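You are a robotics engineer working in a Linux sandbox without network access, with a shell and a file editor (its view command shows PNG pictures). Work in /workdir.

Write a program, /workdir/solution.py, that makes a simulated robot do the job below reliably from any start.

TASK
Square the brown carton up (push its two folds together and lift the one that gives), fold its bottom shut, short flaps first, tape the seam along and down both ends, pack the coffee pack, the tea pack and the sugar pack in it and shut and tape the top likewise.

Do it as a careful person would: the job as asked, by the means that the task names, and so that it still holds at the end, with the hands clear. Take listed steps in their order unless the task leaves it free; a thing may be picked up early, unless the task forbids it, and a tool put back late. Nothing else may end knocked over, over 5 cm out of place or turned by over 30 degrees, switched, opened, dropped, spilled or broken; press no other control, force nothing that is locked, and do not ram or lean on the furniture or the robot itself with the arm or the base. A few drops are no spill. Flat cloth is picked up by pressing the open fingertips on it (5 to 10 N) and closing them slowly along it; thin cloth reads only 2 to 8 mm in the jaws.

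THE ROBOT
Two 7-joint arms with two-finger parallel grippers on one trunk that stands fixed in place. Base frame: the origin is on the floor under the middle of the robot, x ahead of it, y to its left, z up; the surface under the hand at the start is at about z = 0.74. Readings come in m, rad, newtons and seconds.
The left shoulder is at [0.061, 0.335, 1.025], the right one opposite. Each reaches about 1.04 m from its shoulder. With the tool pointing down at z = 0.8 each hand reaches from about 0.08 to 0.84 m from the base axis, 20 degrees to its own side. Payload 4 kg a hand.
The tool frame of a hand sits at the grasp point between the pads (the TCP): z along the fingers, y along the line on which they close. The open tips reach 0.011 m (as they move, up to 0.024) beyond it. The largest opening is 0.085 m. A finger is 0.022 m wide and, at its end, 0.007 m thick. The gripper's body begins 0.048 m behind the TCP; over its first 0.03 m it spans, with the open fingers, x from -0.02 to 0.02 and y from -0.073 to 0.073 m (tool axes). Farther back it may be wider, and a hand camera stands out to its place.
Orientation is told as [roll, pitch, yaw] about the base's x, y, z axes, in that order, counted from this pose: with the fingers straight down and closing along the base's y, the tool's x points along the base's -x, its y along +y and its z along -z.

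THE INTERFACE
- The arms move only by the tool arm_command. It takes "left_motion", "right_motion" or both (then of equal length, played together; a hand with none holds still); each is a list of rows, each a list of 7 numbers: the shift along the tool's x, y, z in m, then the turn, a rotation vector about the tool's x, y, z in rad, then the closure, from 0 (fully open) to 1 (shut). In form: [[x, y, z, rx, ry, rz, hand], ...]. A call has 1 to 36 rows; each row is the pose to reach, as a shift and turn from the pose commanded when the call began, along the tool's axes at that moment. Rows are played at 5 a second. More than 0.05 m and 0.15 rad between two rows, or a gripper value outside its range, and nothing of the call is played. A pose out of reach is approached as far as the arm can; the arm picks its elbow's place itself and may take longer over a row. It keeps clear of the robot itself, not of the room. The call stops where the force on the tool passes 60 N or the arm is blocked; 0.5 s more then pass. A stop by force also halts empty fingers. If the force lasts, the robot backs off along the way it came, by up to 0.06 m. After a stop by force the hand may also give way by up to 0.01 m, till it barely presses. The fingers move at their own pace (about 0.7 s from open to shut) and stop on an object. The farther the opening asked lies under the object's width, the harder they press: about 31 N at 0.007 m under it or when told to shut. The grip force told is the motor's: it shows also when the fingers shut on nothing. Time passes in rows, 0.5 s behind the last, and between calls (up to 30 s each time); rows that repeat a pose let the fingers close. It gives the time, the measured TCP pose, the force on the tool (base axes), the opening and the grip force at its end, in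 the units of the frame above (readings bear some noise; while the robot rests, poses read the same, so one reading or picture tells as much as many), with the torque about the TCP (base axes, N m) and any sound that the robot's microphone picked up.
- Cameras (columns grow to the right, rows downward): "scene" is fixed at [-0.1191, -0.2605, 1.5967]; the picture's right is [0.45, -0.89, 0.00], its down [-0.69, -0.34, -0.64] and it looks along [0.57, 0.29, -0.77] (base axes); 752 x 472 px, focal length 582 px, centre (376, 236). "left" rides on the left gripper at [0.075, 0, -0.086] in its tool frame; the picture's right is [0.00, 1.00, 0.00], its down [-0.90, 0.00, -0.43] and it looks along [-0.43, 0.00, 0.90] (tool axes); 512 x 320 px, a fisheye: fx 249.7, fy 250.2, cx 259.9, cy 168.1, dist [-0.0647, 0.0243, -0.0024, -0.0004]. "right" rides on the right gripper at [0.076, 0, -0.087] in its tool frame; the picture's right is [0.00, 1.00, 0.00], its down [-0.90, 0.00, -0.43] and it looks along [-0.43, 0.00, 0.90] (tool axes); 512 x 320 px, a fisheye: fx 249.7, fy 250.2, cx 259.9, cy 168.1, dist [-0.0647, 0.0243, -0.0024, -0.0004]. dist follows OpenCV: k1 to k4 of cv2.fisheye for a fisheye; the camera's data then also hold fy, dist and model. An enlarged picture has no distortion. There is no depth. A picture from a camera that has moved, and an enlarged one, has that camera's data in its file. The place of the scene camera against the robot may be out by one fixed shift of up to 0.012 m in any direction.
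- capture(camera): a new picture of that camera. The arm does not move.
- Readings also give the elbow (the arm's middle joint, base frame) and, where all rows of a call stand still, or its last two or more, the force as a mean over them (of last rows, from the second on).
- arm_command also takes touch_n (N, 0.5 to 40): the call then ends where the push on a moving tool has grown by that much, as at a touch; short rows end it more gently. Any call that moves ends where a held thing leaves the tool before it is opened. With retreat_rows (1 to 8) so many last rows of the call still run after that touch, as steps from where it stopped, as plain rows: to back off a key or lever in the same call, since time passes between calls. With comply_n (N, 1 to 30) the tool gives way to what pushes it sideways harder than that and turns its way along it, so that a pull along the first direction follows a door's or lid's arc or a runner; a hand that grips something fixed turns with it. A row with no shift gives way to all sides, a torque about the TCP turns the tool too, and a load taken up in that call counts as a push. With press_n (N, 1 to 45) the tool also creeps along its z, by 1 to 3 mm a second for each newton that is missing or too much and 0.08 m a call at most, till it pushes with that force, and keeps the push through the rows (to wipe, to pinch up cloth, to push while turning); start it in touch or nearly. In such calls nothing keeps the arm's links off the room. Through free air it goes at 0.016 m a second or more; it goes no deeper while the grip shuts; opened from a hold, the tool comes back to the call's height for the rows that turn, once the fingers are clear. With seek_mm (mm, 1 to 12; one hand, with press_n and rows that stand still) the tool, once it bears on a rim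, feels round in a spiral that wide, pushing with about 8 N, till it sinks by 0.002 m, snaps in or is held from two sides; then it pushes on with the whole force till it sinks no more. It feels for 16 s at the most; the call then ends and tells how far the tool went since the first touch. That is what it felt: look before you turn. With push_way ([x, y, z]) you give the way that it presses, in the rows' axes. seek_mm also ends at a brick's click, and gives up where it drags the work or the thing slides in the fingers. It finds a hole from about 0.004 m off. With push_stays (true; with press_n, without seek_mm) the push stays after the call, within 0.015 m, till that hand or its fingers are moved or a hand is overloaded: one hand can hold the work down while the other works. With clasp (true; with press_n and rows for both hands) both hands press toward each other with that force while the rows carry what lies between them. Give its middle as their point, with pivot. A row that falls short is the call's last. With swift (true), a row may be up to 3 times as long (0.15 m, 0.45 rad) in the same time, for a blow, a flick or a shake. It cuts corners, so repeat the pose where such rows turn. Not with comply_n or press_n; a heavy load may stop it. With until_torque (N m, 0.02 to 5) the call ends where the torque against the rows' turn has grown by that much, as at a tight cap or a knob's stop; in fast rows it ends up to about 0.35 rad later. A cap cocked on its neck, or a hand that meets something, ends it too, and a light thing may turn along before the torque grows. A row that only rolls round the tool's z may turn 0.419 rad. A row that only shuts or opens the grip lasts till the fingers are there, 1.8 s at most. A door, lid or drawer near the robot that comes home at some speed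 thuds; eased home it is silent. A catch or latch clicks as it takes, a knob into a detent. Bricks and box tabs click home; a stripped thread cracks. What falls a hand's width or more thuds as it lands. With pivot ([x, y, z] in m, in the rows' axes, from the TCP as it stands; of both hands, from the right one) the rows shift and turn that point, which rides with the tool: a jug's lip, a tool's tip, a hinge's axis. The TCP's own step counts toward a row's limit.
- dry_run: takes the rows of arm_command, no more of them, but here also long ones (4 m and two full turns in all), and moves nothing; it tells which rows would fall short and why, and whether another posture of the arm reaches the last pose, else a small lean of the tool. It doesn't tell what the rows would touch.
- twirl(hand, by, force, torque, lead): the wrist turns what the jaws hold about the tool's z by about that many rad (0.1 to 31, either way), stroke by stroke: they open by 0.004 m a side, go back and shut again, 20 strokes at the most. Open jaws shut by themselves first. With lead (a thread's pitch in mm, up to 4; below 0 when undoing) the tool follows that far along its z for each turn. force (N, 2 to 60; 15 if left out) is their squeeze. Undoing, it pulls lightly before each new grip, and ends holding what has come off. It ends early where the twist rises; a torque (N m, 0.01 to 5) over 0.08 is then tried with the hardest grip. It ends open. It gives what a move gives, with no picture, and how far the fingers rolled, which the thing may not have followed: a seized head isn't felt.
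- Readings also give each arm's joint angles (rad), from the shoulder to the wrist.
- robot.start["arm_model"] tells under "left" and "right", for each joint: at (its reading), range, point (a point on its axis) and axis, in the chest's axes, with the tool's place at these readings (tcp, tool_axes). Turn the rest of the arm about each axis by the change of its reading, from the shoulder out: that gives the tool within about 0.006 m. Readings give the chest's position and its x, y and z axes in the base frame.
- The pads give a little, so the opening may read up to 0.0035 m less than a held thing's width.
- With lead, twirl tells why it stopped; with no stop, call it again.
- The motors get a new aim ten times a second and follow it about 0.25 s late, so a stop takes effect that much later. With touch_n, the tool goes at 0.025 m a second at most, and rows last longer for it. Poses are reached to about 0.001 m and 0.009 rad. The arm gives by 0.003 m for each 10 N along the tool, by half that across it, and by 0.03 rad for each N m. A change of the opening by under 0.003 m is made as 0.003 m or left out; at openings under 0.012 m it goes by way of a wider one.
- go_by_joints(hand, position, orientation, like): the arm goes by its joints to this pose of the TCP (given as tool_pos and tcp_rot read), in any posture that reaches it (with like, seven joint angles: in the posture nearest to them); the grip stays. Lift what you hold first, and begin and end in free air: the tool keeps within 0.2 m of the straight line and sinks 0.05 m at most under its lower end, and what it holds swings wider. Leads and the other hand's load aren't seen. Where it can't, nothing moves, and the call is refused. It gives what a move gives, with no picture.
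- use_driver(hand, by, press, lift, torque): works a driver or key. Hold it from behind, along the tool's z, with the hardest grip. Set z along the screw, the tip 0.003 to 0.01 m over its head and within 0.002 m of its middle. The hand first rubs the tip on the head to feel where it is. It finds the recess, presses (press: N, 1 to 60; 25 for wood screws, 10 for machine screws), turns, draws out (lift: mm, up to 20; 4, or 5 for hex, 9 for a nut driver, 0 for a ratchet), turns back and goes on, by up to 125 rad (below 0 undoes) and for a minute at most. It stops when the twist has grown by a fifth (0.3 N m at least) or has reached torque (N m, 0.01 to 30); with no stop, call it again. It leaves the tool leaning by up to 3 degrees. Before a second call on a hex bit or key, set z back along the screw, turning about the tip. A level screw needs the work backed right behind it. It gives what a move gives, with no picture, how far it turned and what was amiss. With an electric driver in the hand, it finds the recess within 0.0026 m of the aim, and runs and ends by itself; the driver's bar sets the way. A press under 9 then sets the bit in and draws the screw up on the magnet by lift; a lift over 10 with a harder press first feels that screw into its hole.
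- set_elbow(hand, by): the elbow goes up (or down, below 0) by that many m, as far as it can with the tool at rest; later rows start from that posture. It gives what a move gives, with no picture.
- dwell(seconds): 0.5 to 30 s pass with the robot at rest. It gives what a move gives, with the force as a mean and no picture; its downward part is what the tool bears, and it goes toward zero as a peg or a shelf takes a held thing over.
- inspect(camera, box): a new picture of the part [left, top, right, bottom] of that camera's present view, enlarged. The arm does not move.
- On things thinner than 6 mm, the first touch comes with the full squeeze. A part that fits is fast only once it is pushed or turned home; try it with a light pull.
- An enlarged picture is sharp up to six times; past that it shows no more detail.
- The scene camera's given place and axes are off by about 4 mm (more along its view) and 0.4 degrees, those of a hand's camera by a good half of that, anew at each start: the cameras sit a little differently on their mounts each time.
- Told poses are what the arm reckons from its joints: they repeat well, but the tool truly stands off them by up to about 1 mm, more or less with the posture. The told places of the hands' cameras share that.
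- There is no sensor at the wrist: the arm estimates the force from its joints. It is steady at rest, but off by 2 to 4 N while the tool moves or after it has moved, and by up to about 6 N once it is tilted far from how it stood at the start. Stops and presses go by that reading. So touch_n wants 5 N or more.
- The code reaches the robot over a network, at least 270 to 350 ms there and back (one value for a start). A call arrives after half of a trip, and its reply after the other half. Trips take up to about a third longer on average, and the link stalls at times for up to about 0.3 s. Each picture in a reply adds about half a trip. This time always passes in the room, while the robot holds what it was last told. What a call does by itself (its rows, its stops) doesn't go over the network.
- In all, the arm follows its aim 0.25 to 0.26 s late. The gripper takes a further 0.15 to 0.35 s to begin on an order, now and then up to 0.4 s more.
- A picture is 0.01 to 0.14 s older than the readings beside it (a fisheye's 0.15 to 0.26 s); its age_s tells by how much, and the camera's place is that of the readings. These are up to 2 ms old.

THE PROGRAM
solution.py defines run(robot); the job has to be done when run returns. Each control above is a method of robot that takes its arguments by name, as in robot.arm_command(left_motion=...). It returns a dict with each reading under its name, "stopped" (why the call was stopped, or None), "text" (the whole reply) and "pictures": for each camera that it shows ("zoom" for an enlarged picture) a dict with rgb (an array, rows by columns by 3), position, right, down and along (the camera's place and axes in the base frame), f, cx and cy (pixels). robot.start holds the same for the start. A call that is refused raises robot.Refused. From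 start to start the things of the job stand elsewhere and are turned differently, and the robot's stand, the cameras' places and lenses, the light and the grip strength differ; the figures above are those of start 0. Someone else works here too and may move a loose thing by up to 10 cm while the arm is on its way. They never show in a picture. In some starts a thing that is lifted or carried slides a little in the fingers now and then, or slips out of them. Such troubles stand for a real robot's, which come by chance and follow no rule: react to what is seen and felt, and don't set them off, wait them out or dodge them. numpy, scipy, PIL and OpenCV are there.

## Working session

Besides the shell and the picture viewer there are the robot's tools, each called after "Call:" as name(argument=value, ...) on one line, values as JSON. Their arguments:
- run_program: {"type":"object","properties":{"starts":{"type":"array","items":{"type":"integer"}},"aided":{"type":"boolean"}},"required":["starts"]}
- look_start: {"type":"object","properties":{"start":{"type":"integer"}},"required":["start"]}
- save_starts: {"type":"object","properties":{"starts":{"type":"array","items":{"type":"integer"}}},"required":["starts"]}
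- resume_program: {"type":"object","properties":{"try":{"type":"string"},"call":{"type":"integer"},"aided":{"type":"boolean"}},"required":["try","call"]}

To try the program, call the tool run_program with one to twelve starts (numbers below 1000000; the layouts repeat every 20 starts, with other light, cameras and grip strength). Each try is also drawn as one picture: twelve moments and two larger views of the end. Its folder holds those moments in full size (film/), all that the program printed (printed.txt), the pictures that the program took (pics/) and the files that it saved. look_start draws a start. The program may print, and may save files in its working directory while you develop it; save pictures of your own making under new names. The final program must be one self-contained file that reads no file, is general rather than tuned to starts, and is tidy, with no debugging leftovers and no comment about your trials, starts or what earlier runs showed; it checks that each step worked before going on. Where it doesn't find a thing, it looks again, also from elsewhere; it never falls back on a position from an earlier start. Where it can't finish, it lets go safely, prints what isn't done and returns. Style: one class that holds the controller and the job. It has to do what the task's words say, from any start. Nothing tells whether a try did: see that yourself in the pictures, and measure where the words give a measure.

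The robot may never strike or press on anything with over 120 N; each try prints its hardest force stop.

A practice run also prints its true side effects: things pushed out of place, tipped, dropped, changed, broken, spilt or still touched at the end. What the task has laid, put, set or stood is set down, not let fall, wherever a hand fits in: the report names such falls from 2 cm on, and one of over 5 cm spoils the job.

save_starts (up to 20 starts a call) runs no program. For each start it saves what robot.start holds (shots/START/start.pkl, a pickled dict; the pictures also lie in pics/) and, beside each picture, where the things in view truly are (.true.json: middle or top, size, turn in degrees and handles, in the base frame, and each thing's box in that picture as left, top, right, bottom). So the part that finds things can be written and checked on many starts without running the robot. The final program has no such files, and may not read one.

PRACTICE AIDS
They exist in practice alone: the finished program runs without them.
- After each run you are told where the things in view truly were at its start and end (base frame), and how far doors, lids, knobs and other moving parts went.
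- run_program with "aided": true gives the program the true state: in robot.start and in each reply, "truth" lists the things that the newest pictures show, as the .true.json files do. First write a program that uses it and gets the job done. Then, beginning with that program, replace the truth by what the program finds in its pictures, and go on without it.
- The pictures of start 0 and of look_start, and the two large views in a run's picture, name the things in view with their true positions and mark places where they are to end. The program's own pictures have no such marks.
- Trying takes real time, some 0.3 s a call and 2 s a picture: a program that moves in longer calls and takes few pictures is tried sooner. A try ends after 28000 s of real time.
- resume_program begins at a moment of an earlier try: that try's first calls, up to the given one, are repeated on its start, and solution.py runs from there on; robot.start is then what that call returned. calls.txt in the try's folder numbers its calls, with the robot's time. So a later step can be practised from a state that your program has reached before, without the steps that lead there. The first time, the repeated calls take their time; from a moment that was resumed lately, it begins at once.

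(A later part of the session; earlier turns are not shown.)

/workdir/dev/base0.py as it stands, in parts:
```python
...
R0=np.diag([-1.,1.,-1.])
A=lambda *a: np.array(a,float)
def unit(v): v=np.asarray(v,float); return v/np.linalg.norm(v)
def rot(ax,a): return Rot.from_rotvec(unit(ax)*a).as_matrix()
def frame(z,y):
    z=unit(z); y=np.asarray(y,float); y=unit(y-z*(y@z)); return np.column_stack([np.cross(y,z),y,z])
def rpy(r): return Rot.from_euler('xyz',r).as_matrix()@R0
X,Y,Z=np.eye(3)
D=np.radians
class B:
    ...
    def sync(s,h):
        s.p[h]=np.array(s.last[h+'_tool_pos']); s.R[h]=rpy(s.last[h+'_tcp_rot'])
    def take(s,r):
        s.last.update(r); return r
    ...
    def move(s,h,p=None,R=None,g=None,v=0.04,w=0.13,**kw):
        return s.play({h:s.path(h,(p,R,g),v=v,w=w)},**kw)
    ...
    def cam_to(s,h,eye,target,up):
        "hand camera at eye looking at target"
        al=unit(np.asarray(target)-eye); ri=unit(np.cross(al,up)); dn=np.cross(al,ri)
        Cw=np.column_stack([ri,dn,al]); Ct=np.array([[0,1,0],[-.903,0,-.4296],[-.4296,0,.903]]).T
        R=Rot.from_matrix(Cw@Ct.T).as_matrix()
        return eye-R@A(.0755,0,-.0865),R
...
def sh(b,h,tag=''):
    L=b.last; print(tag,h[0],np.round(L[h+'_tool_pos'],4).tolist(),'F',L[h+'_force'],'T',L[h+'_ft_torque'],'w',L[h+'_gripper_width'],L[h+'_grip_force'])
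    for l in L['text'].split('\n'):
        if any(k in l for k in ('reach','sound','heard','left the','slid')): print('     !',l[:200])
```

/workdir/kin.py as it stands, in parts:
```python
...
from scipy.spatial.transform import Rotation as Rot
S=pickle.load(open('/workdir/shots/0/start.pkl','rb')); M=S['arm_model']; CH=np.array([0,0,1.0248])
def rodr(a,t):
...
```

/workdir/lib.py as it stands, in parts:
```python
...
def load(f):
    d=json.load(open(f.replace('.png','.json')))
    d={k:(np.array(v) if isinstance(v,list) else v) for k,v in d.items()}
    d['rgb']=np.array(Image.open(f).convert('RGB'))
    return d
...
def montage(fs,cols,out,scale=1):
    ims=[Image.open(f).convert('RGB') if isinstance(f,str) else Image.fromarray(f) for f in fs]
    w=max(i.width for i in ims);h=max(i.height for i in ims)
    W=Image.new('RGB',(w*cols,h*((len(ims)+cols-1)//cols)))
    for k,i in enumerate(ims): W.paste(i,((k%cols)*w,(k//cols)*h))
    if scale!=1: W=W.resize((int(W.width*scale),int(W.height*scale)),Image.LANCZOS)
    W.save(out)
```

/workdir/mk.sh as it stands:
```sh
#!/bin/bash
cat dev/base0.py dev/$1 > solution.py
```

```bash
cd /workdir; cat >> dev/base0.py <<'EOF'
def rodr(a,t):
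    K=np.array([[0,-a[2],a[1]],[a[2],0,-a[0]],[-a[1],a[0],0]]); return np.eye(3)+np.sin(t)*K+(1-np.cos(t))*K@K
class Arm:
    def __init__(s,m,chest):
        s.ax=[unit(a) for a in m['axis']]; s.pt=np.array(m['point']); s.at=m['at']; s.rg=np.array(m['range']); s.tcp=np.array(m['tcp']); s.ta=np.array(m['tool_axes']).T; s.ch=np.array(chest)
        s.side=np.sign(s.pt[0][1])
    def fk(s,q):
        R=np.eye(3); t=s.ch.copy(); P=[];Ax=[]
        for a,p,at,x in zip(s.ax,s.pt,s.at,q):
            P.append(R@p+t); Ax.append(R@a); Ri=rodr(a,x-at); t=t+R@(p-Ri@p); R=R@Ri
        return R@s.tcp+t,R@s.ta,np.array(P),np.array(Ax)
    def ik(s,p,R,q,it=50,pull=0.15):
        q=np.array(q,float); mid=s.rg.mean(1); half=(s.rg[:,1]-s.rg[:,0])/2
        for k in range(it):
            p0,R1,P,Ax=s.fk(q); e=np.r_[p-p0,0.3*Rot.from_matrix(R@R1.T).as_rotvec()]
            J=np.vstack([np.cross(Ax,p0-P).T,0.3*Ax.T]); Ji=J.T@np.linalg.inv(J@J.T+1e-4*np.eye(6))
            dq=Ji@e
            if pull and k<it-6:
                g=-3*((q-mid)/half)**7
                Je=np.zeros((7,3)); Je[:3]=np.cross(Ax[:3],P[3]-P[:3])
                g+=Je@A(0,1.0*s.side,3)
                dq+=pull*(np.eye(7)-Ji@J)@g
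            elif np.linalg.norm(e)<1e-4: break
            q=np.clip(q+dq*min(1,0.4/max(1e-9,abs(dq).max())),s.rg[:,0],s.rg[:,1])
        return q,np.linalg.norm(e)
    def margin(s,q): return np.minimum(q-s.rg[:,0],s.rg[:,1]-q)
    def best(s,p,R):
        w=p-0.309*R[:,2]-s.pt[1]-s.ch; az=np.arctan2(w[1],w[0])*s.ax[0][2]; out=[]
        for q5 in (0,1.4,-1.4):
            for q7 in (-1.6,1.6):
                q,e=s.ik(p,R,[az,.5,0,1.4,q5,1.2,q7])
                out.append((100*e+np.sum(np.maximum(0,.6-s.margin(q))**2)*3+0.1*abs(q[2])+0.1*abs(q[4])+(q[1]<-.3)+0.3*(q[5]<0),q,e))
        return min(out,key=lambda x:x[0])[1:]
def reach(b,h,p,R,g=None,like=None):
    if not hasattr(b,'arm'): b.arm={k:Arm(MODEL[k] if 'arm_model' not in b.r.start else b.r.start['arm_model'][k],b.r.start['chest position']) for k in ('left','right')}
    q,e=b.arm[h].best(p,R) if like is None else b.arm[h].ik(p,R,like)
    r=b.take(b.r.go_by_joints(hand=h,position=[float(x) for x in p],orientation=[float(x) for x in Rot.from_matrix(R@R0).as_euler('xyz')],like=[float(x) for x in q]))
    print('reach',h,q.round(2),round(e,4),r[h+'_joint angles'],r['stopped'] or '')
    b.sync(h)
    if not r['stopped']: b.p[h]=np.array(p,float); b.R[h]=R
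    if g is not None and g!=b.g[h]: b.move(h,g=g)
EOF
python3 - <<'EOF'
import pickle
S=pickle.load(open('/workdir/shots/0/start.pkl','rb'))
open('/workdir/dev/base0.py','a').write('MODEL='+repr(S['arm_model'])+'\n')
EOF
sed -i "s|    b.play({'left':b.path('left',(tipL+0.12.*|    reach(b,'left',tipL+0.15*Z,RL,.4); reach(b,'right',tipR+0.15*Z-RR[:,2]*e,RR,.4)|" dev/e2.py; ./mk.sh e2.py
```

```text
(no output)
```

Call:
run_program(starts=[1], aided=true)

```text
start 1: the program ran to its end; ended at 76 s after 31 calls; force stops 0; side effects: none; picture: runs/007_start1/film.png
truly, at the start (base frame, m): brown carton middle [0.387, -0.133, 0.742], turned -69.0 degrees; coffee pack middle [0.378, 0.068, 0.76], turned 88.0 degrees; brown carton inside top [0.346, -0.149, 0.813], turned -69.0 degrees; tea pack middle [0.363, 0.184, 0.759], turned -127.0 degrees; sugar pack middle [0.497, 0.082, 0.756], turned 101.0 degrees; brown carton back wall middle [0.438, -0.264, 0.751], turned to 178.0 degrees (shut 90.0, open 0.0); brown carton back bottom flap middle [0.358, -0.295, 0.751], turned to 0.0 degrees (shut 90.0, open 0.0); brown carton left top flap middle [0.453, -0.075, 0.748], turned to 0.0 degrees (shut 90.0, open 0.0); brown carton back top flap middle [0.518, -0.232, 0.751], turned to 0.0 degrees (shut 90.0, open 0.0); brown carton front top flap middle [0.468, -0.102, 0.742], turned to 0.0 degrees (shut 90.0, open 0.0); carton leaflet middle [0.745, -0.108, 0.873], turned -98.0 degrees; red tape gun middle [0.53, -0.482, 0.769], turned 3.0 degrees; brown carton left wall middle [0.376, -0.105, 0.748], turned to 2.0 degrees (shut 90.0, open 0.0); brown carton front bottom flap middle [0.307, -0.165, 0.742], turned to 0.0 degrees (shut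 90.0, open 0.0); brown carton left bottom flap middle [0.299, -0.135, 0.748], turned to 0.0 degrees (shut 90.0, open 0.0); serving board middle [0.48, 0.415, 0.748], turned -90.0 degrees
truly, at the end (base frame, m): brown carton middle [0.388, -0.13, 0.742], turned -69.0 degrees; coffee pack middle [0.378, 0.068, 0.76], turned 88.0 degrees; brown carton inside top [0.346, -0.146, 0.813], turned -69.0 degrees; tea pack middle [0.363, 0.184, 0.759], turned -127.0 degrees; sugar pack middle [0.497, 0.082, 0.756], turned 101.0 degrees; brown carton left wall middle [0.37, -0.085, 0.791], turned to 41.2 degrees (shut 90.0, open 0.0); brown carton left bottom flap middle [0.293, -0.114, 0.791], turned to 0.0 degrees (shut 90.0, open 0.0); brown carton left top flap middle [0.447, -0.055, 0.791], turned to 0.0 degrees (shut 90.0, open 0.0); brown carton right wall middle [0.443, -0.274, 0.788], turned to 41.2 degrees (shut 90.0, open 0.0); brown carton back wall middle [0.426, -0.228, 0.838], turned to 138.8 degrees (shut 90.0, open 0.0); brown carton front bottom flap middle [0.307, -0.161, 0.742], turned to 0.1 degrees (shut 90.0, open 0.0); brown carton front top flap middle [0.468, -0.099, 0.742], turned to 0.1 degrees (shut 90.0, open 0.0); brown carton right bottom flap middle [0.366, -0.303, 0.788], turned to -0.0 degrees (shut 90.0, open 0.0); brown carton back bottom flap middle [0.345, -0.259, 0.838], turned to 0.0 degrees (shut 90.0, open 0.0); brown carton right top flap middle [0.52, -0.244, 0.788], turned to -0.0 degrees (shut 90.0, open 0.0); brown carton back top flap middle [0.506, -0.197, 0.838], turned to 0.0 degrees (shut 90.0, open 0.0)
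truly, parts that move: brown carton back wall turns from 90 (shut) to 0 (open) degrees: 178 at the start, 85.3 to 178 on the way, 138.8 at the end; brown carton back bottom flap turns from 90 (shut) to 0 (open) degrees: 0 at the start, 0 to 0 on the way, 0 at the end; brown carton left top flap turns from 90 (shut) to 0 (open) degrees: 0 at the start, 0 to 0 on the way, 0 at the end; brown carton back top flap turns from 90 (shut) to 0 (open) degrees: 0 at the start, 0 to 0 on the way, 0 at the end; brown carton front top flap turns from 90 (shut) to 0 (open) degrees: 0 at the start, 0 to 0.1 on the way, 0.1 at the end; brown carton left wall turns from 90 (shut) to 0 (open) degrees: 2 at the start, 2 to 94.7 on the way, 41.2 at the end; brown carton front bottom flap turns from 90 (shut) to 0 (open) degrees: 0 at the start, 0 to 0.1 on the way, 0.1 at the end; brown carton left bottom flap turns from 90 (shut) to 0 (open) degrees: 0 at the start, 0 to 0 on the way, 0 at the end
reach left [ 1.36  0.58  0.71  1.73 -0.44  1.   -2.42] 0.0001 [1.365, 0.585, 0.724, 1.728, -0.45, 1.007, -2.412] 
reach right [-0.38  0.57 -0.09  1.6  -0.24  1.21 -0.8 ] 0.0 [-0.38, 0.569, -0.096, 1.593, -0.232, 1.21, -0.801] 
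STOP stopped in row 10 (left hand): the force on the tool changed by as much as was asked; the commanded pose now lies on the row's line, as far along as the tool got
touch l [0.3456, -0.0242, 0.7608] F [-1.6, -0.4, 2.3] T [-0.02, -0.07, -0.01] w 0.0511 0.9
STOP stopped in row 8 (right hand): the force on the tool changed by as much as was asked; the commanded pose now lies on the row's line, as far along as the tool got
touch r [0.4829, -0.3839, 0.7634] F [0.0, -0.1, 0.1] T [0.12, -0.05, 0.0] w 0.0511 0.1
push r [0.4814, -0.38, 0.7643] F [0.1, 0.9, 0.5] T [0.02, -0.09, 0.04] w 0.0511 0.0
push r [0.4802, -0.3765, 0.7639] F [1.3, 0.4, -0.9] T [0.01, 0.1, 0.17] w 0.0511 0.1
push r [0.4785, -0.3731, 0.7636] F [0.2, 0.9, 0.4] T [-0.01, -0.05, 0.18] w 0.0511 0.0
push r [0.4768, -0.369, 0.7638] F [-0.4, 0.9, 0.4] T [-0.12, -0.12, 0.01] w 0.0511 0.1
push r [0.476, -0.3663, 0.7636] F [1.1, -0.7, -1.1] T [-0.07, -0.08, 0.04] w 0.0511 0.2
   bbf=0 btf=0 bw=178 fbf=0 ftf=0 lbf=0 ltf=0 lw=2 [[0.386, -0.127, 0.742], -69.0, 0]
5 r [0.4759, -0.3656, 0.7752] F [0.9, -1.9, -1.6] T [-0.15, -0.2, -0.14] w 0.0511 0.3
10 r [0.4751, -0.3647, 0.7877] F [0.7, -1.5, -1.7] T [-0.21, -0.26, -0.09] w 0.0511 0.1
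   bbf=0 btf=0 bw=178 fbf=0 ftf=0 lbf=0 ltf=0 lw=2 [[0.386, -0.126, 0.749], -69.0, 4]
20 r [0.4743, -0.3601, 0.8105] F [2.6, -6.8, -1.0] T [0.23, -0.06, -0.06] w 0.0511 0.3
30 r [0.4722, -0.3542, 0.8336] F [5.5, -9.2, 1.8] T [-0.37, 0.06, 0.17] w 0.0511 0.5
45 r [0.4618, -0.3289, 0.8601] F [1.3, -1.8, 1.3] T [-0.14, -0.19, -0.11] w 0.0515 0.0
   bbf=0 btf=0 bw=136 fbf=0 ftf=-0 lbf=0 ltf=0 lw=44 [[0.386, -0.127, 0.743], -69.0, 1]
60 r [0.4515, -0.3028, 0.8816] F [0.9, -1.2, 0.3] T [-0.07, -0.15, 0.07] w 0.0515 0.3
75 r [0.4429, -0.2788, 0.8954] F [4.1, -11.7, -0.3] T [-0.24, -0.29, 0.13] w 0.0515 0.2
90 r [0.4345, -0.2541, 0.9003] F [9.3, -27.6, -0.3] T [-0.25, -0.29, 0.11] w 0.0518 1.8
   bbf=0 btf=0 bw=85 fbf=0 ftf=0 lbf=0 ltf=0 lw=95 [[0.4, -0.156, 0.742], -70.0, 0]
   bbf=0 btf=0 bw=139 fbf=0 ftf=0 lbf=0 ltf=0 lw=41 [[0.388, -0.13, 0.742], -69.0, 0]
   bbf=0 btf=0 bw=139 fbf=0 ftf=0 lbf=0 ltf=0 lw=41 [[0.388, -0.13, 0.742], -69.0, 0]
```

```bash
cd /workdir; python3 -c "
from lib import *
import glob
f=sorted(glob.glob('runs/007_start1/pics/*scene.png'))
montage(f[2:6],2,'tmp/a.png',0.9)"
```

```text
(no output)
```

View /workdir/tmp/a.png

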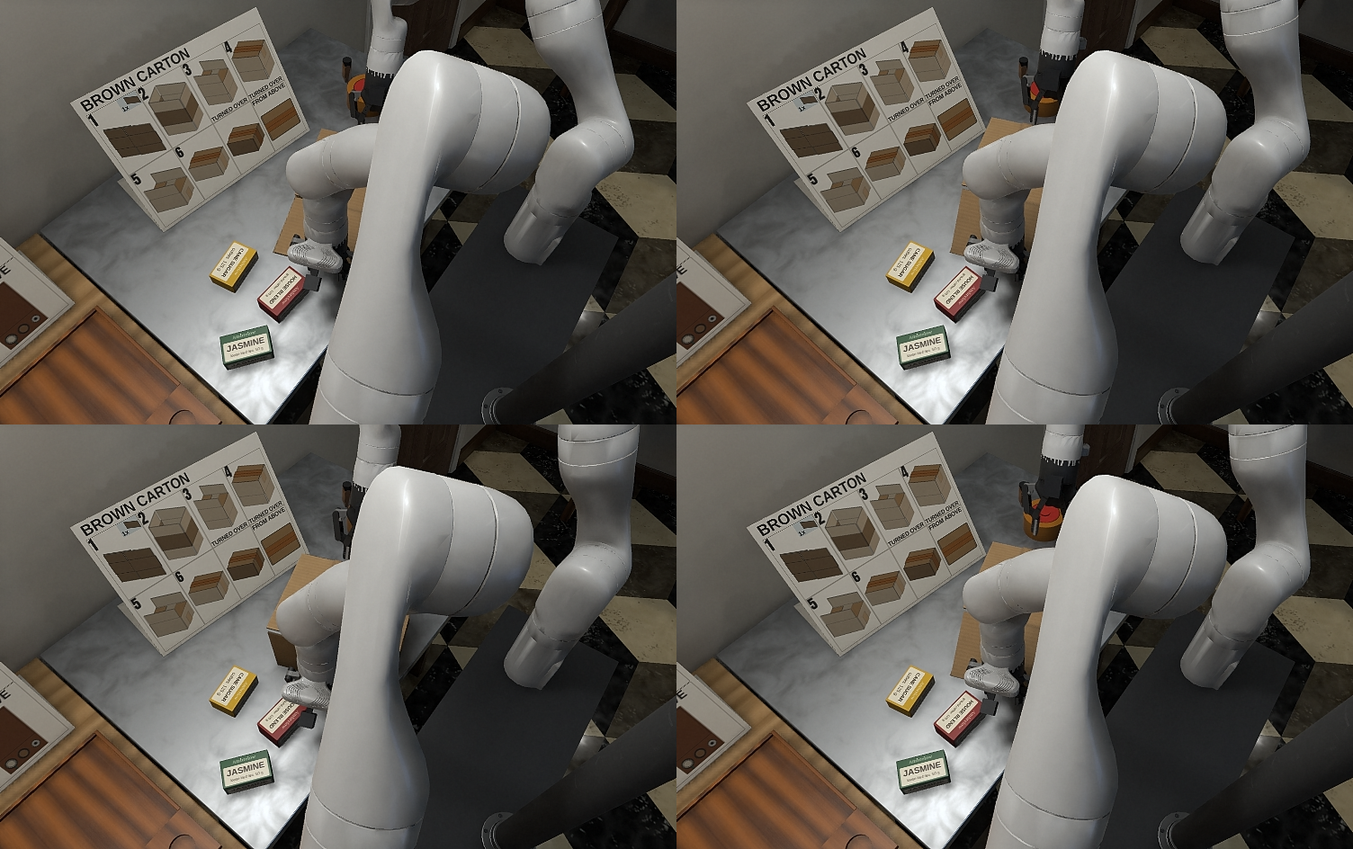

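```bash
cd /workdir
cat > dev/e3.py <<'EOF'
def run(robot):
    b=B(robot); H=A(0.364,-0.425,0.769); xg=0.052
    Rg=frame(-Z,-Y); G=H+xg*X
    reach(b,'right',G+0.15*Z,Rg,0.4); b.move('right',G+0.004*Z,v=.02); 
    b.take(robot.dwell(seconds=1)); sh(b,'right','before')
    b.move('right',g=1.); b.take(robot.dwell(seconds=1)); sh(b,'right','grip')
    b.move('right',G+0.2*Z,v=.015); b.take(robot.dwell(seconds=1)); sh(b,'right','lift')
    roller=A(0.2345-xg,0.0325,0.004)
    # left camera looks from the side
    p,R=b.cam_to('left',A(0.42,0.12,0.92),A(0.45,-0.13,0.78),-Z); reach(b,'left',p,R,0.)
    def pose(c,lean):
        R=rot(Y,-D(lean))@frame(Y,-X); return c-R@roller,R
    c=A(0.53,-0.13,0.752+0.012)
    p,R=pose(c+0.1*Z,20); b.move('right',p,R,v=.02,w=.08); b.take(robot.dwell(seconds=1)); sh(b,'right','upright'); print(b.last['right_joint angles'])
    robot.capture(camera='left')
    b.move('right',*pose(c+0.015*Z,20),v=.02)
    b.move('right',*pose(c-0.02*Z,20),v=.002,touch_n=8); sh(b,'right','touch')
    robot.capture(camera='left')
    for k in range(3):
        b.move('right',b.p['right']-0.03*X,v=.005); sh(b,'right','roll')
    robot.capture(camera='left'); robot.capture(camera='scene')
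    b.move('right',b.p['right']+0.03*Z,v=.005); sh(b,'right','up')
    robot.capture(camera='left'); robot.capture(camera='scene')
EOF
./mk.sh e3.py
```

```text
(no output)
```

Call:
run_program(starts=[5])

```text
start 5: the program ran to its end; ended at 59 s after 23 calls; force stops 0; side effects: tape gun is still touched; picture: runs/008_start5/film.png
truly, at the start (base frame, m): brown carton middle [0.446, -0.056, 0.742], turned -76.0 degrees; coffee pack middle [0.324, 0.219, 0.76], turned 125.0 degrees; brown carton inside top [0.403, -0.067, 0.813], turned -76.0 degrees; tea pack middle [0.453, 0.131, 0.759], turned -40.0 degrees; sugar pack middle [0.668, 0.156, 0.756], turned 117.0 degrees; brown carton back wall middle [0.48, -0.191, 0.751], turned to 178.0 degrees (shut 90.0, open 0.0); brown carton back top flap middle [0.564, -0.17, 0.751], turned to 0.0 degrees (shut 90.0, open 0.0); brown carton back bottom flap middle [0.396, -0.212, 0.751], turned to 0.0 degrees (shut 90.0, open 0.0); brown carton front top flap middle [0.53, -0.035, 0.742], turned to 0.0 degrees (shut 90.0, open 0.0); carton leaflet middle [0.766, -0.149, 0.873], turned -92.0 degrees; brown carton left wall middle [0.438, -0.026, 0.748], turned to 2.0 degrees (shut 90.0, open 0.0); red tape gun middle [0.457, -0.407, 0.769], turned 0.0 degrees; brown carton left top flap middle [0.518, -0.006, 0.748], turned to 0.0 degrees (shut 90.0, open 0.0); brown carton front bottom flap middle [0.362, -0.077, 0.742], turned to 0.0 degrees (shut 90.0, open 0.0); brown carton left bottom flap middle [0.359, -0.047, 0.748], turned to 0.0 degrees (shut 90.0, open 0.0); serving board middle [0.48, 0.465, 0.748], turned -90.0 degrees
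truly, at the end (base frame, m): brown carton middle [0.446, -0.056, 0.742], turned -76.0 degrees; coffee pack middle [0.324, 0.219, 0.76], turned 125.0 degrees; brown carton inside top [0.403, -0.067, 0.813], turned -76.0 degrees; tea pack middle [0.453, 0.131, 0.759], turned -40.0 degrees; sugar pack middle [0.668, 0.156, 0.756], turned 117.0 degrees; red tape gun middle [0.439, -0.127, 0.945], turned 12.0 degrees; brown carton left wall middle [0.438, -0.026, 0.748], turned to 2.0 degrees (shut 90.0, open 0.0); brown carton left top flap middle [0.518, -0.006, 0.748], turned to 0.0 degrees (shut 90.0, open 0.0); brown carton left bottom flap middle [0.359, -0.047, 0.748], turned to 0.0 degrees (shut 90.0, open 0.0); brown carton front top flap middle [0.53, -0.035, 0.742], turned to 0.1 degrees (shut 90.0, open 0.0); brown carton front bottom flap middle [0.362, -0.077, 0.742], turned to 0.0 degrees (shut 90.0, open 0.0); brown carton back bottom flap middle [0.396, -0.212, 0.751], turned to 0.0 degrees (shut 90.0, open 0.0); brown carton back wall middle [0.48, -0.191, 0.751], turned to 178.0 degrees (shut 90.0, open 0.0); brown carton back top flap middle [0.564, -0.17, 0.75], turned to 0.5 degrees (shut 90.0, open 0.0); carton leaflet middle [0.766, -0.149, 0.873], turned -92.0 degrees
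truly, parts that move: brown carton back wall turns from 90 (shut) to 0 (open) degrees: 178 at the start, 178 to 178 on the way, 178 at the end; brown carton back top flap turns from 90 (shut) to 0 (open) degrees: 0 at the start, 0 to 0.5 on the way, 0.5 at the end; brown carton back bottom flap turns from 90 (shut) to 0 (open) degrees: 0 at the start, 0 to 0 on the way, 0 at the end; brown carton front top flap turns from 90 (shut) to 0 (open) degrees: 0 at the start, 0 to 0.1 on the way, 0.1 at the end; brown carton left wall turns from 90 (shut) to 0 (open) degrees: 2 at the start, 2 to 2 on the way, 2 at the end; brown carton left top flap turns from 90 (shut) to 0 (open) degrees: 0 at the start, 0 to 0 on the way, 0 at the end; brown carton front bottom flap turns from 90 (shut) to 0 (open) degrees: 0 at the start, 0 to 0 on the way, 0 at the end; brown carton left bottom flap turns from 90 (shut) to 0 (open) degrees: 0 at the start, 0 to 0 on the way, 0 at the end
reach right [-0.29  0.3  -0.03  1.95  0.01  0.89  0.25] 0.0 [-0.293, 0.302, -0.035, 1.951, 0.014, 0.89, 0.251] 
before r [0.4161, -0.4249, 0.7727] F [1.7, 0.1, 0.5] T [0.02, 0.22, 0.06] w 0.0513 0.1
grip r [0.4161, -0.4248, 0.7727] F [1.2, 0.5, 0.9] T [-0.17, 0.1, 0.19] w 0.0221 30.7
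lift r [0.4156, -0.4252, 0.9688] F [2.7, -1.4, -4.4] T [0.1, 0.62, -0.01] w 0.0221 30.5
reach left [-0.05  0.56 -0.6   2.01 -0.63  0.37 -1.56] 0.0 [-0.03, 0.559, -0.574, 2.012, -0.656, 0.386, -1.525] 
upright r [0.4984, -0.134, 1.0462] F [2.0, 1.5, -5.5] T [0.47, 0.08, 0.23] w 0.0221 30.8
[-0.398, 0.806, -0.215, 1.834, -1.276, 1.56, -0.183]
STOP stopped in row 10 (right hand): the force on the tool changed by as much as was asked; the commanded pose now lies on the row's line, as far along as the tool got
touch r [0.4976, -0.134, 0.9494] F [3.7, 1.6, -3.3] T [0.31, 0.23, 0.54] w 0.0221 30.5
roll r [0.4686, -0.1345, 0.9498] F [3.5, 1.1, -1.6] T [0.26, 0.17, 0.12] w 0.0221 30.6
roll r [0.438, -0.1343, 0.9497] F [2.2, 1.6, -0.6] T [0.45, 0.12, -0.07] w 0.0221 30.5
roll r [0.408, -0.134, 0.9495] F [3.7, -0.3, -1.0] T [0.23, 0.18, 0.25] w 0.0221 30.4
up r [0.4085, -0.1336, 0.9795] F [2.7, 1.7, -5.1] T [0.31, 0.26, 0.22] w 0.0221 30.2
```

```bash
cd /workdir; cat > v.py <<'EOF'
import sys,glob
from lib import *
d=sorted(glob.glob('runs/*'))[-1] if sys.argv[1]=='.' else glob.glob('runs/'+sys.argv[1]+'*')[0]
f=[x for x in sorted(glob.glob(d+'/pics/*.png')) if not x.split('/')[-1].startswith('000')]
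a=sys.argv[2:]+[None]*4
if a[0] and a[0]!='all': f=[x for x in f if any(k in x.split('/')[-1] for k in a[0].split(','))]
if a[3]: f=eval('f['+a[3]+']') if ':' in a[3] else [f[int(i)] for i in a[3].split(',')]
print([x.split('/')[-1] for x in f])
montage(f,int(a[1] or 3),'tmp/a.png',float(a[2] or 1))
EOF
python3 v.py . all 3 0.8
```

```text
['017_left.png', '021_left.png', '026_left.png', '027_scene.png', '029_left.png', '030_scene.png']
```

View /workdir/tmp/a.png

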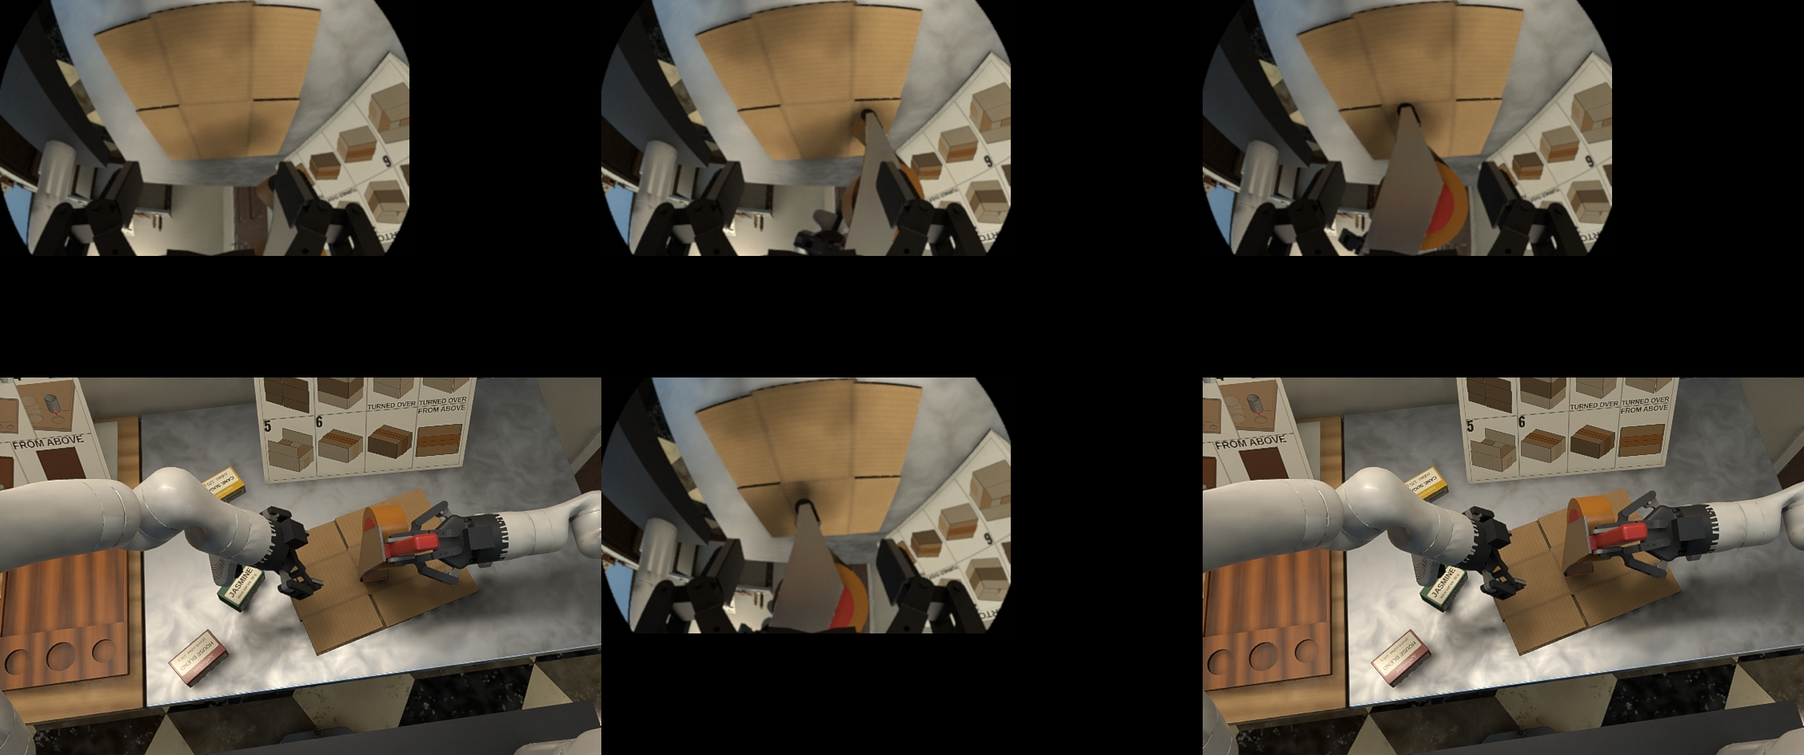

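```bash
cd /workdir; sed -n 8,14p runs/008_start5/calls.txt; cat >> dev/base0.py <<'EOF'
def project(c,P):
    P=np.asarray(P,float); d=P-c['position']
    x=d@c['right']; y=d@c['down']; z=d@c['along']
    if c.get('model')=='fisheye':
        r=np.hypot(x,y); th=np.arctan2(r,z); k=c['dist']
        td=th*(1+k[0]*th**2+k[1]*th**4+k[2]*th**6+k[3]*th**8)
        s=td/np.maximum(r,1e-9)
        return np.stack([c['cx']+c['f']*x*s,c['cy']+c['fy']*y*s],-1)
    return np.stack([c['cx']+c['f']*x/z,c['cy']+c['f']*y/z],-1)
def zoom(b,cam,P,half=60):
    if cam=='scene':
        if not hasattr(b,'sc'): b.sc=b.r.start.get('pictures',{}).get('scene') or b.r.capture(camera='scene')['pictures']['scene']
        c=b.sc; W,H=752,472; hx=half*1.6
    else:
        p=np.array(b.last[cam+'_tool_pos']); R=rpy(b.last[cam+'_tcp_rot'])
        c=dict(position=p+R@A(.0755,0,-.0865),right=R@Y,down=R@A(-.903,0,-.4296),along=R@A(-.4296,0,.903),f=250,fy=250,cx=260,cy=168,dist=[-.065,.024,0,0],model='fisheye'); W,H=512,320; hx=half
    u,v=project(c,P); u=np.clip(u,hx,W-hx); v=np.clip(v,half,H-half)
    return b.take(b.r.inspect(camera=cam,box=[int(u-hx),int(v-half),int(u+hx),int(v+half)]))
EOF
cat > dev/e3.py <<'EOF'
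def run(robot):
    b=B(robot); xg=0.052
    roller=A(0.2345-xg,0.0325,0.004)
    p,R=b.cam_to('left',A(0.53,0.08,0.87),A(0.47,-0.13,0.76),-Z); b.move('left',p,R)
    def pose(c,lean):
        R=rot(Y,-D(lean))@frame(Y,-X); return c-R@roller,R
    c=A(0.5,-0.15,0.752+0.012)
    b.move('right',*pose(c+0.015*Z,10),v=.02)
    b.move('right',*pose(c,10),v=.005); sh(b,'right','0')
    for k in range(4):
        b.move('right',b.p['right']-0.0015*Z,v=.002); sh(b,'right','down')
    zoom(b,'left',c)
    for k in range(3):
        b.move('right',b.p['right']-0.02*X,v=.005); sh(b,'right','roll')
    zoom(b,'left',c-.03*X,80); zoom(b,'scene',c)
    b.move('right',b.p['right']+0.03*Z,v=.005); sh(b,'right','up')
    zoom(b,'left',c-.03*X,80); zoom(b,'scene',c)
EOF
./mk.sh e3.py
```

```text
8 22.2 s dwell
9 35.2 s go_by_joints
10 40.8 s arm_command
11 42.6 s dwell
12 42.9 s capture
13 44.9 s arm_command
14 47.7 s arm_command
```

Call:
resume_program(try="008_start5", call=11)

```text
start 5: the program ran to its end; ended at 62 s after 17 calls; force stops 0; side effects: tape gun is still touched; picture: runs/009_start5/film.png
truly, at the start (base frame, m): brown carton middle [0.446, -0.056, 0.742], turned -76.0 degrees; coffee pack middle [0.324, 0.219, 0.76], turned 125.0 degrees; brown carton inside top [0.403, -0.067, 0.813], turned -76.0 degrees; tea pack middle [0.453, 0.131, 0.759], turned -40.0 degrees; sugar pack middle [0.668, 0.156, 0.756], turned 117.0 degrees; brown carton back wall middle [0.48, -0.191, 0.751], turned to 178.0 degrees (shut 90.0, open 0.0); brown carton back top flap middle [0.564, -0.17, 0.751], turned to 0.0 degrees (shut 90.0, open 0.0); brown carton back bottom flap middle [0.396, -0.212, 0.751], turned to 0.0 degrees (shut 90.0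, open 0.0); brown carton front top flap middle [0.53, -0.035, 0.742], turned to 0.0 degrees (shut 90.0, open 0.0); carton leaflet middle [0.766, -0.149, 0.873], turned -92.0 degrees; brown carton left wall middle [0.438, -0.026, 0.748], turned to 2.0 degrees (shut 90.0, open 0.0); red tape gun middle [0.457, -0.407, 0.769], turned 0.0 degrees; brown carton left top flap middle [0.518, -0.006, 0.748], turned to 0.0 degrees (shut 90.0, open 0.0); brown carton front bottom flap middle [0.362, -0.077, 0.742], turned to 0.0 degrees (shut 90.0, open 0.0); brown carton left bottom flap middle [0.359, -0.047, 0.748], turned to 0.0 degrees (shut 90.0, open 0.0); serving board middle [0.48, 0.465, 0.748], turned -90.0 degrees
truly, at the end (base frame, m): brown carton middle [0.446, -0.056, 0.742], turned -76.0 degrees; coffee pack middle [0.324, 0.219, 0.76], turned 125.0 degrees; brown carton inside top [0.403, -0.067, 0.813], turned -76.0 degrees; tea pack middle [0.453, 0.131, 0.759], turned -40.0 degrees; sugar pack middle [0.668, 0.156, 0.756], turned 117.0 degrees; red tape gun middle [0.464, -0.15, 0.935], turned 2.0 degrees; brown carton left top flap middle [0.518, -0.006, 0.748], turned to 0.0 degrees (shut 90.0, open 0.0); brown carton front top flap middle [0.53, -0.035, 0.742], turned to 0.0 degrees (shut 90.0, open 0.0); brown carton left wall middle [0.438, -0.026, 0.748], turned to 2.0 degrees (shut 90.0, open 0.0); brown carton left bottom flap middle [0.359, -0.047, 0.748], turned to 0.0 degrees (shut 90.0, open 0.0); brown carton front bottom flap middle [0.362, -0.077, 0.742], turned to 0.1 degrees (shut 90.0, open 0.0); brown carton back top flap middle [0.564, -0.17, 0.751], turned to 0.0 degrees (shut 90.0, open 0.0); brown carton back wall middle [0.48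, -0.191, 0.751], turned to 178.0 degrees (shut 90.0, open 0.0); brown carton back bottom flap middle [0.396, -0.212, 0.751], turned to 0.0 degrees (shut 90.0, open 0.0); carton leaflet middle [0.766, -0.149, 0.873], turned -92.0 degrees
truly, parts that move: brown carton back wall turns from 90 (shut) to 0 (open) degrees: 178 at the start, 178 to 178 on the way, 178 at the end; brown carton back top flap turns from 90 (shut) to 0 (open) degrees: 0 at the start, 0 to 0 on the way, 0 at the end; brown carton back bottom flap turns from 90 (shut) to 0 (open) degrees: 0 at the start, 0 to 0 on the way, 0 at the end; brown carton front top flap turns from 90 (shut) to 0 (open) degrees: 0 at the start, 0 to 0 on the way, 0 at the end; brown carton left wall turns from 90 (shut) to 0 (open) degrees: 2 at the start, 2 to 2 on the way, 2 at the end; brown carton left top flap turns from 90 (shut) to 0 (open) degrees: 0 at the start, 0 to 0 on the way, 0 at the end; brown carton front bottom flap turns from 90 (shut) to 0 (open) degrees: 0 at the start, 0 to 0.1 on the way, 0.1 at the end; brown carton left bottom flap turns from 90 (shut) to 0 (open) degrees: 0 at the start, 0 to 0 on the way, 0 at the end
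0 r [0.4997, -0.1533, 0.9524] F [3.7, 1.0, 3.1] T [0.19, 0.18, 0.42] w 0.0221 31.1
down r [0.4997, -0.153, 0.9523] F [3.3, 0.8, 6.1] T [0.16, 0.21, 0.38] w 0.0221 30.6
down r [0.4996, -0.152, 0.952] F [2.2, 1.1, 7.9] T [0.15, 0.23, 0.23] w 0.0221 30.6
down r [0.5001, -0.1519, 0.9519] F [1.9, 1.8, 10.6] T [0.01, 0.35, 0.22] w 0.0221 30.9
down r [0.4995, -0.1516, 0.9517] F [1.7, 1.4, 14.2] T [0.13, 0.23, 0.14] w 0.0221 30.9
roll r [0.4809, -0.1526, 0.9509] F [3.1, 1.7, 11.6] T [0.27, -0.19, -0.01] w 0.0221 31.1
roll r [0.4608, -0.1524, 0.9507] F [4.1, 1.9, 11.4] T [0.41, -0.18, 0.15] w 0.0221 31.1
roll r [0.4407, -0.152, 0.9502] F [4.3, 1.6, 10.8] T [0.2, -0.14, 0.25] w 0.0221 31.1
up r [0.4401, -0.1538, 0.9734] F [2.2, 1.8, -5.8] T [0.32, 0.08, 0.43] w 0.0221 30.9
```

```bash
cd /workdir; python3 v.py . all 3 0.8
```

```text
['027_zoom.png', '032_zoom.png', '033_scene.png', '034_zoom.png', '036_zoom.png', '037_zoom.png']
```

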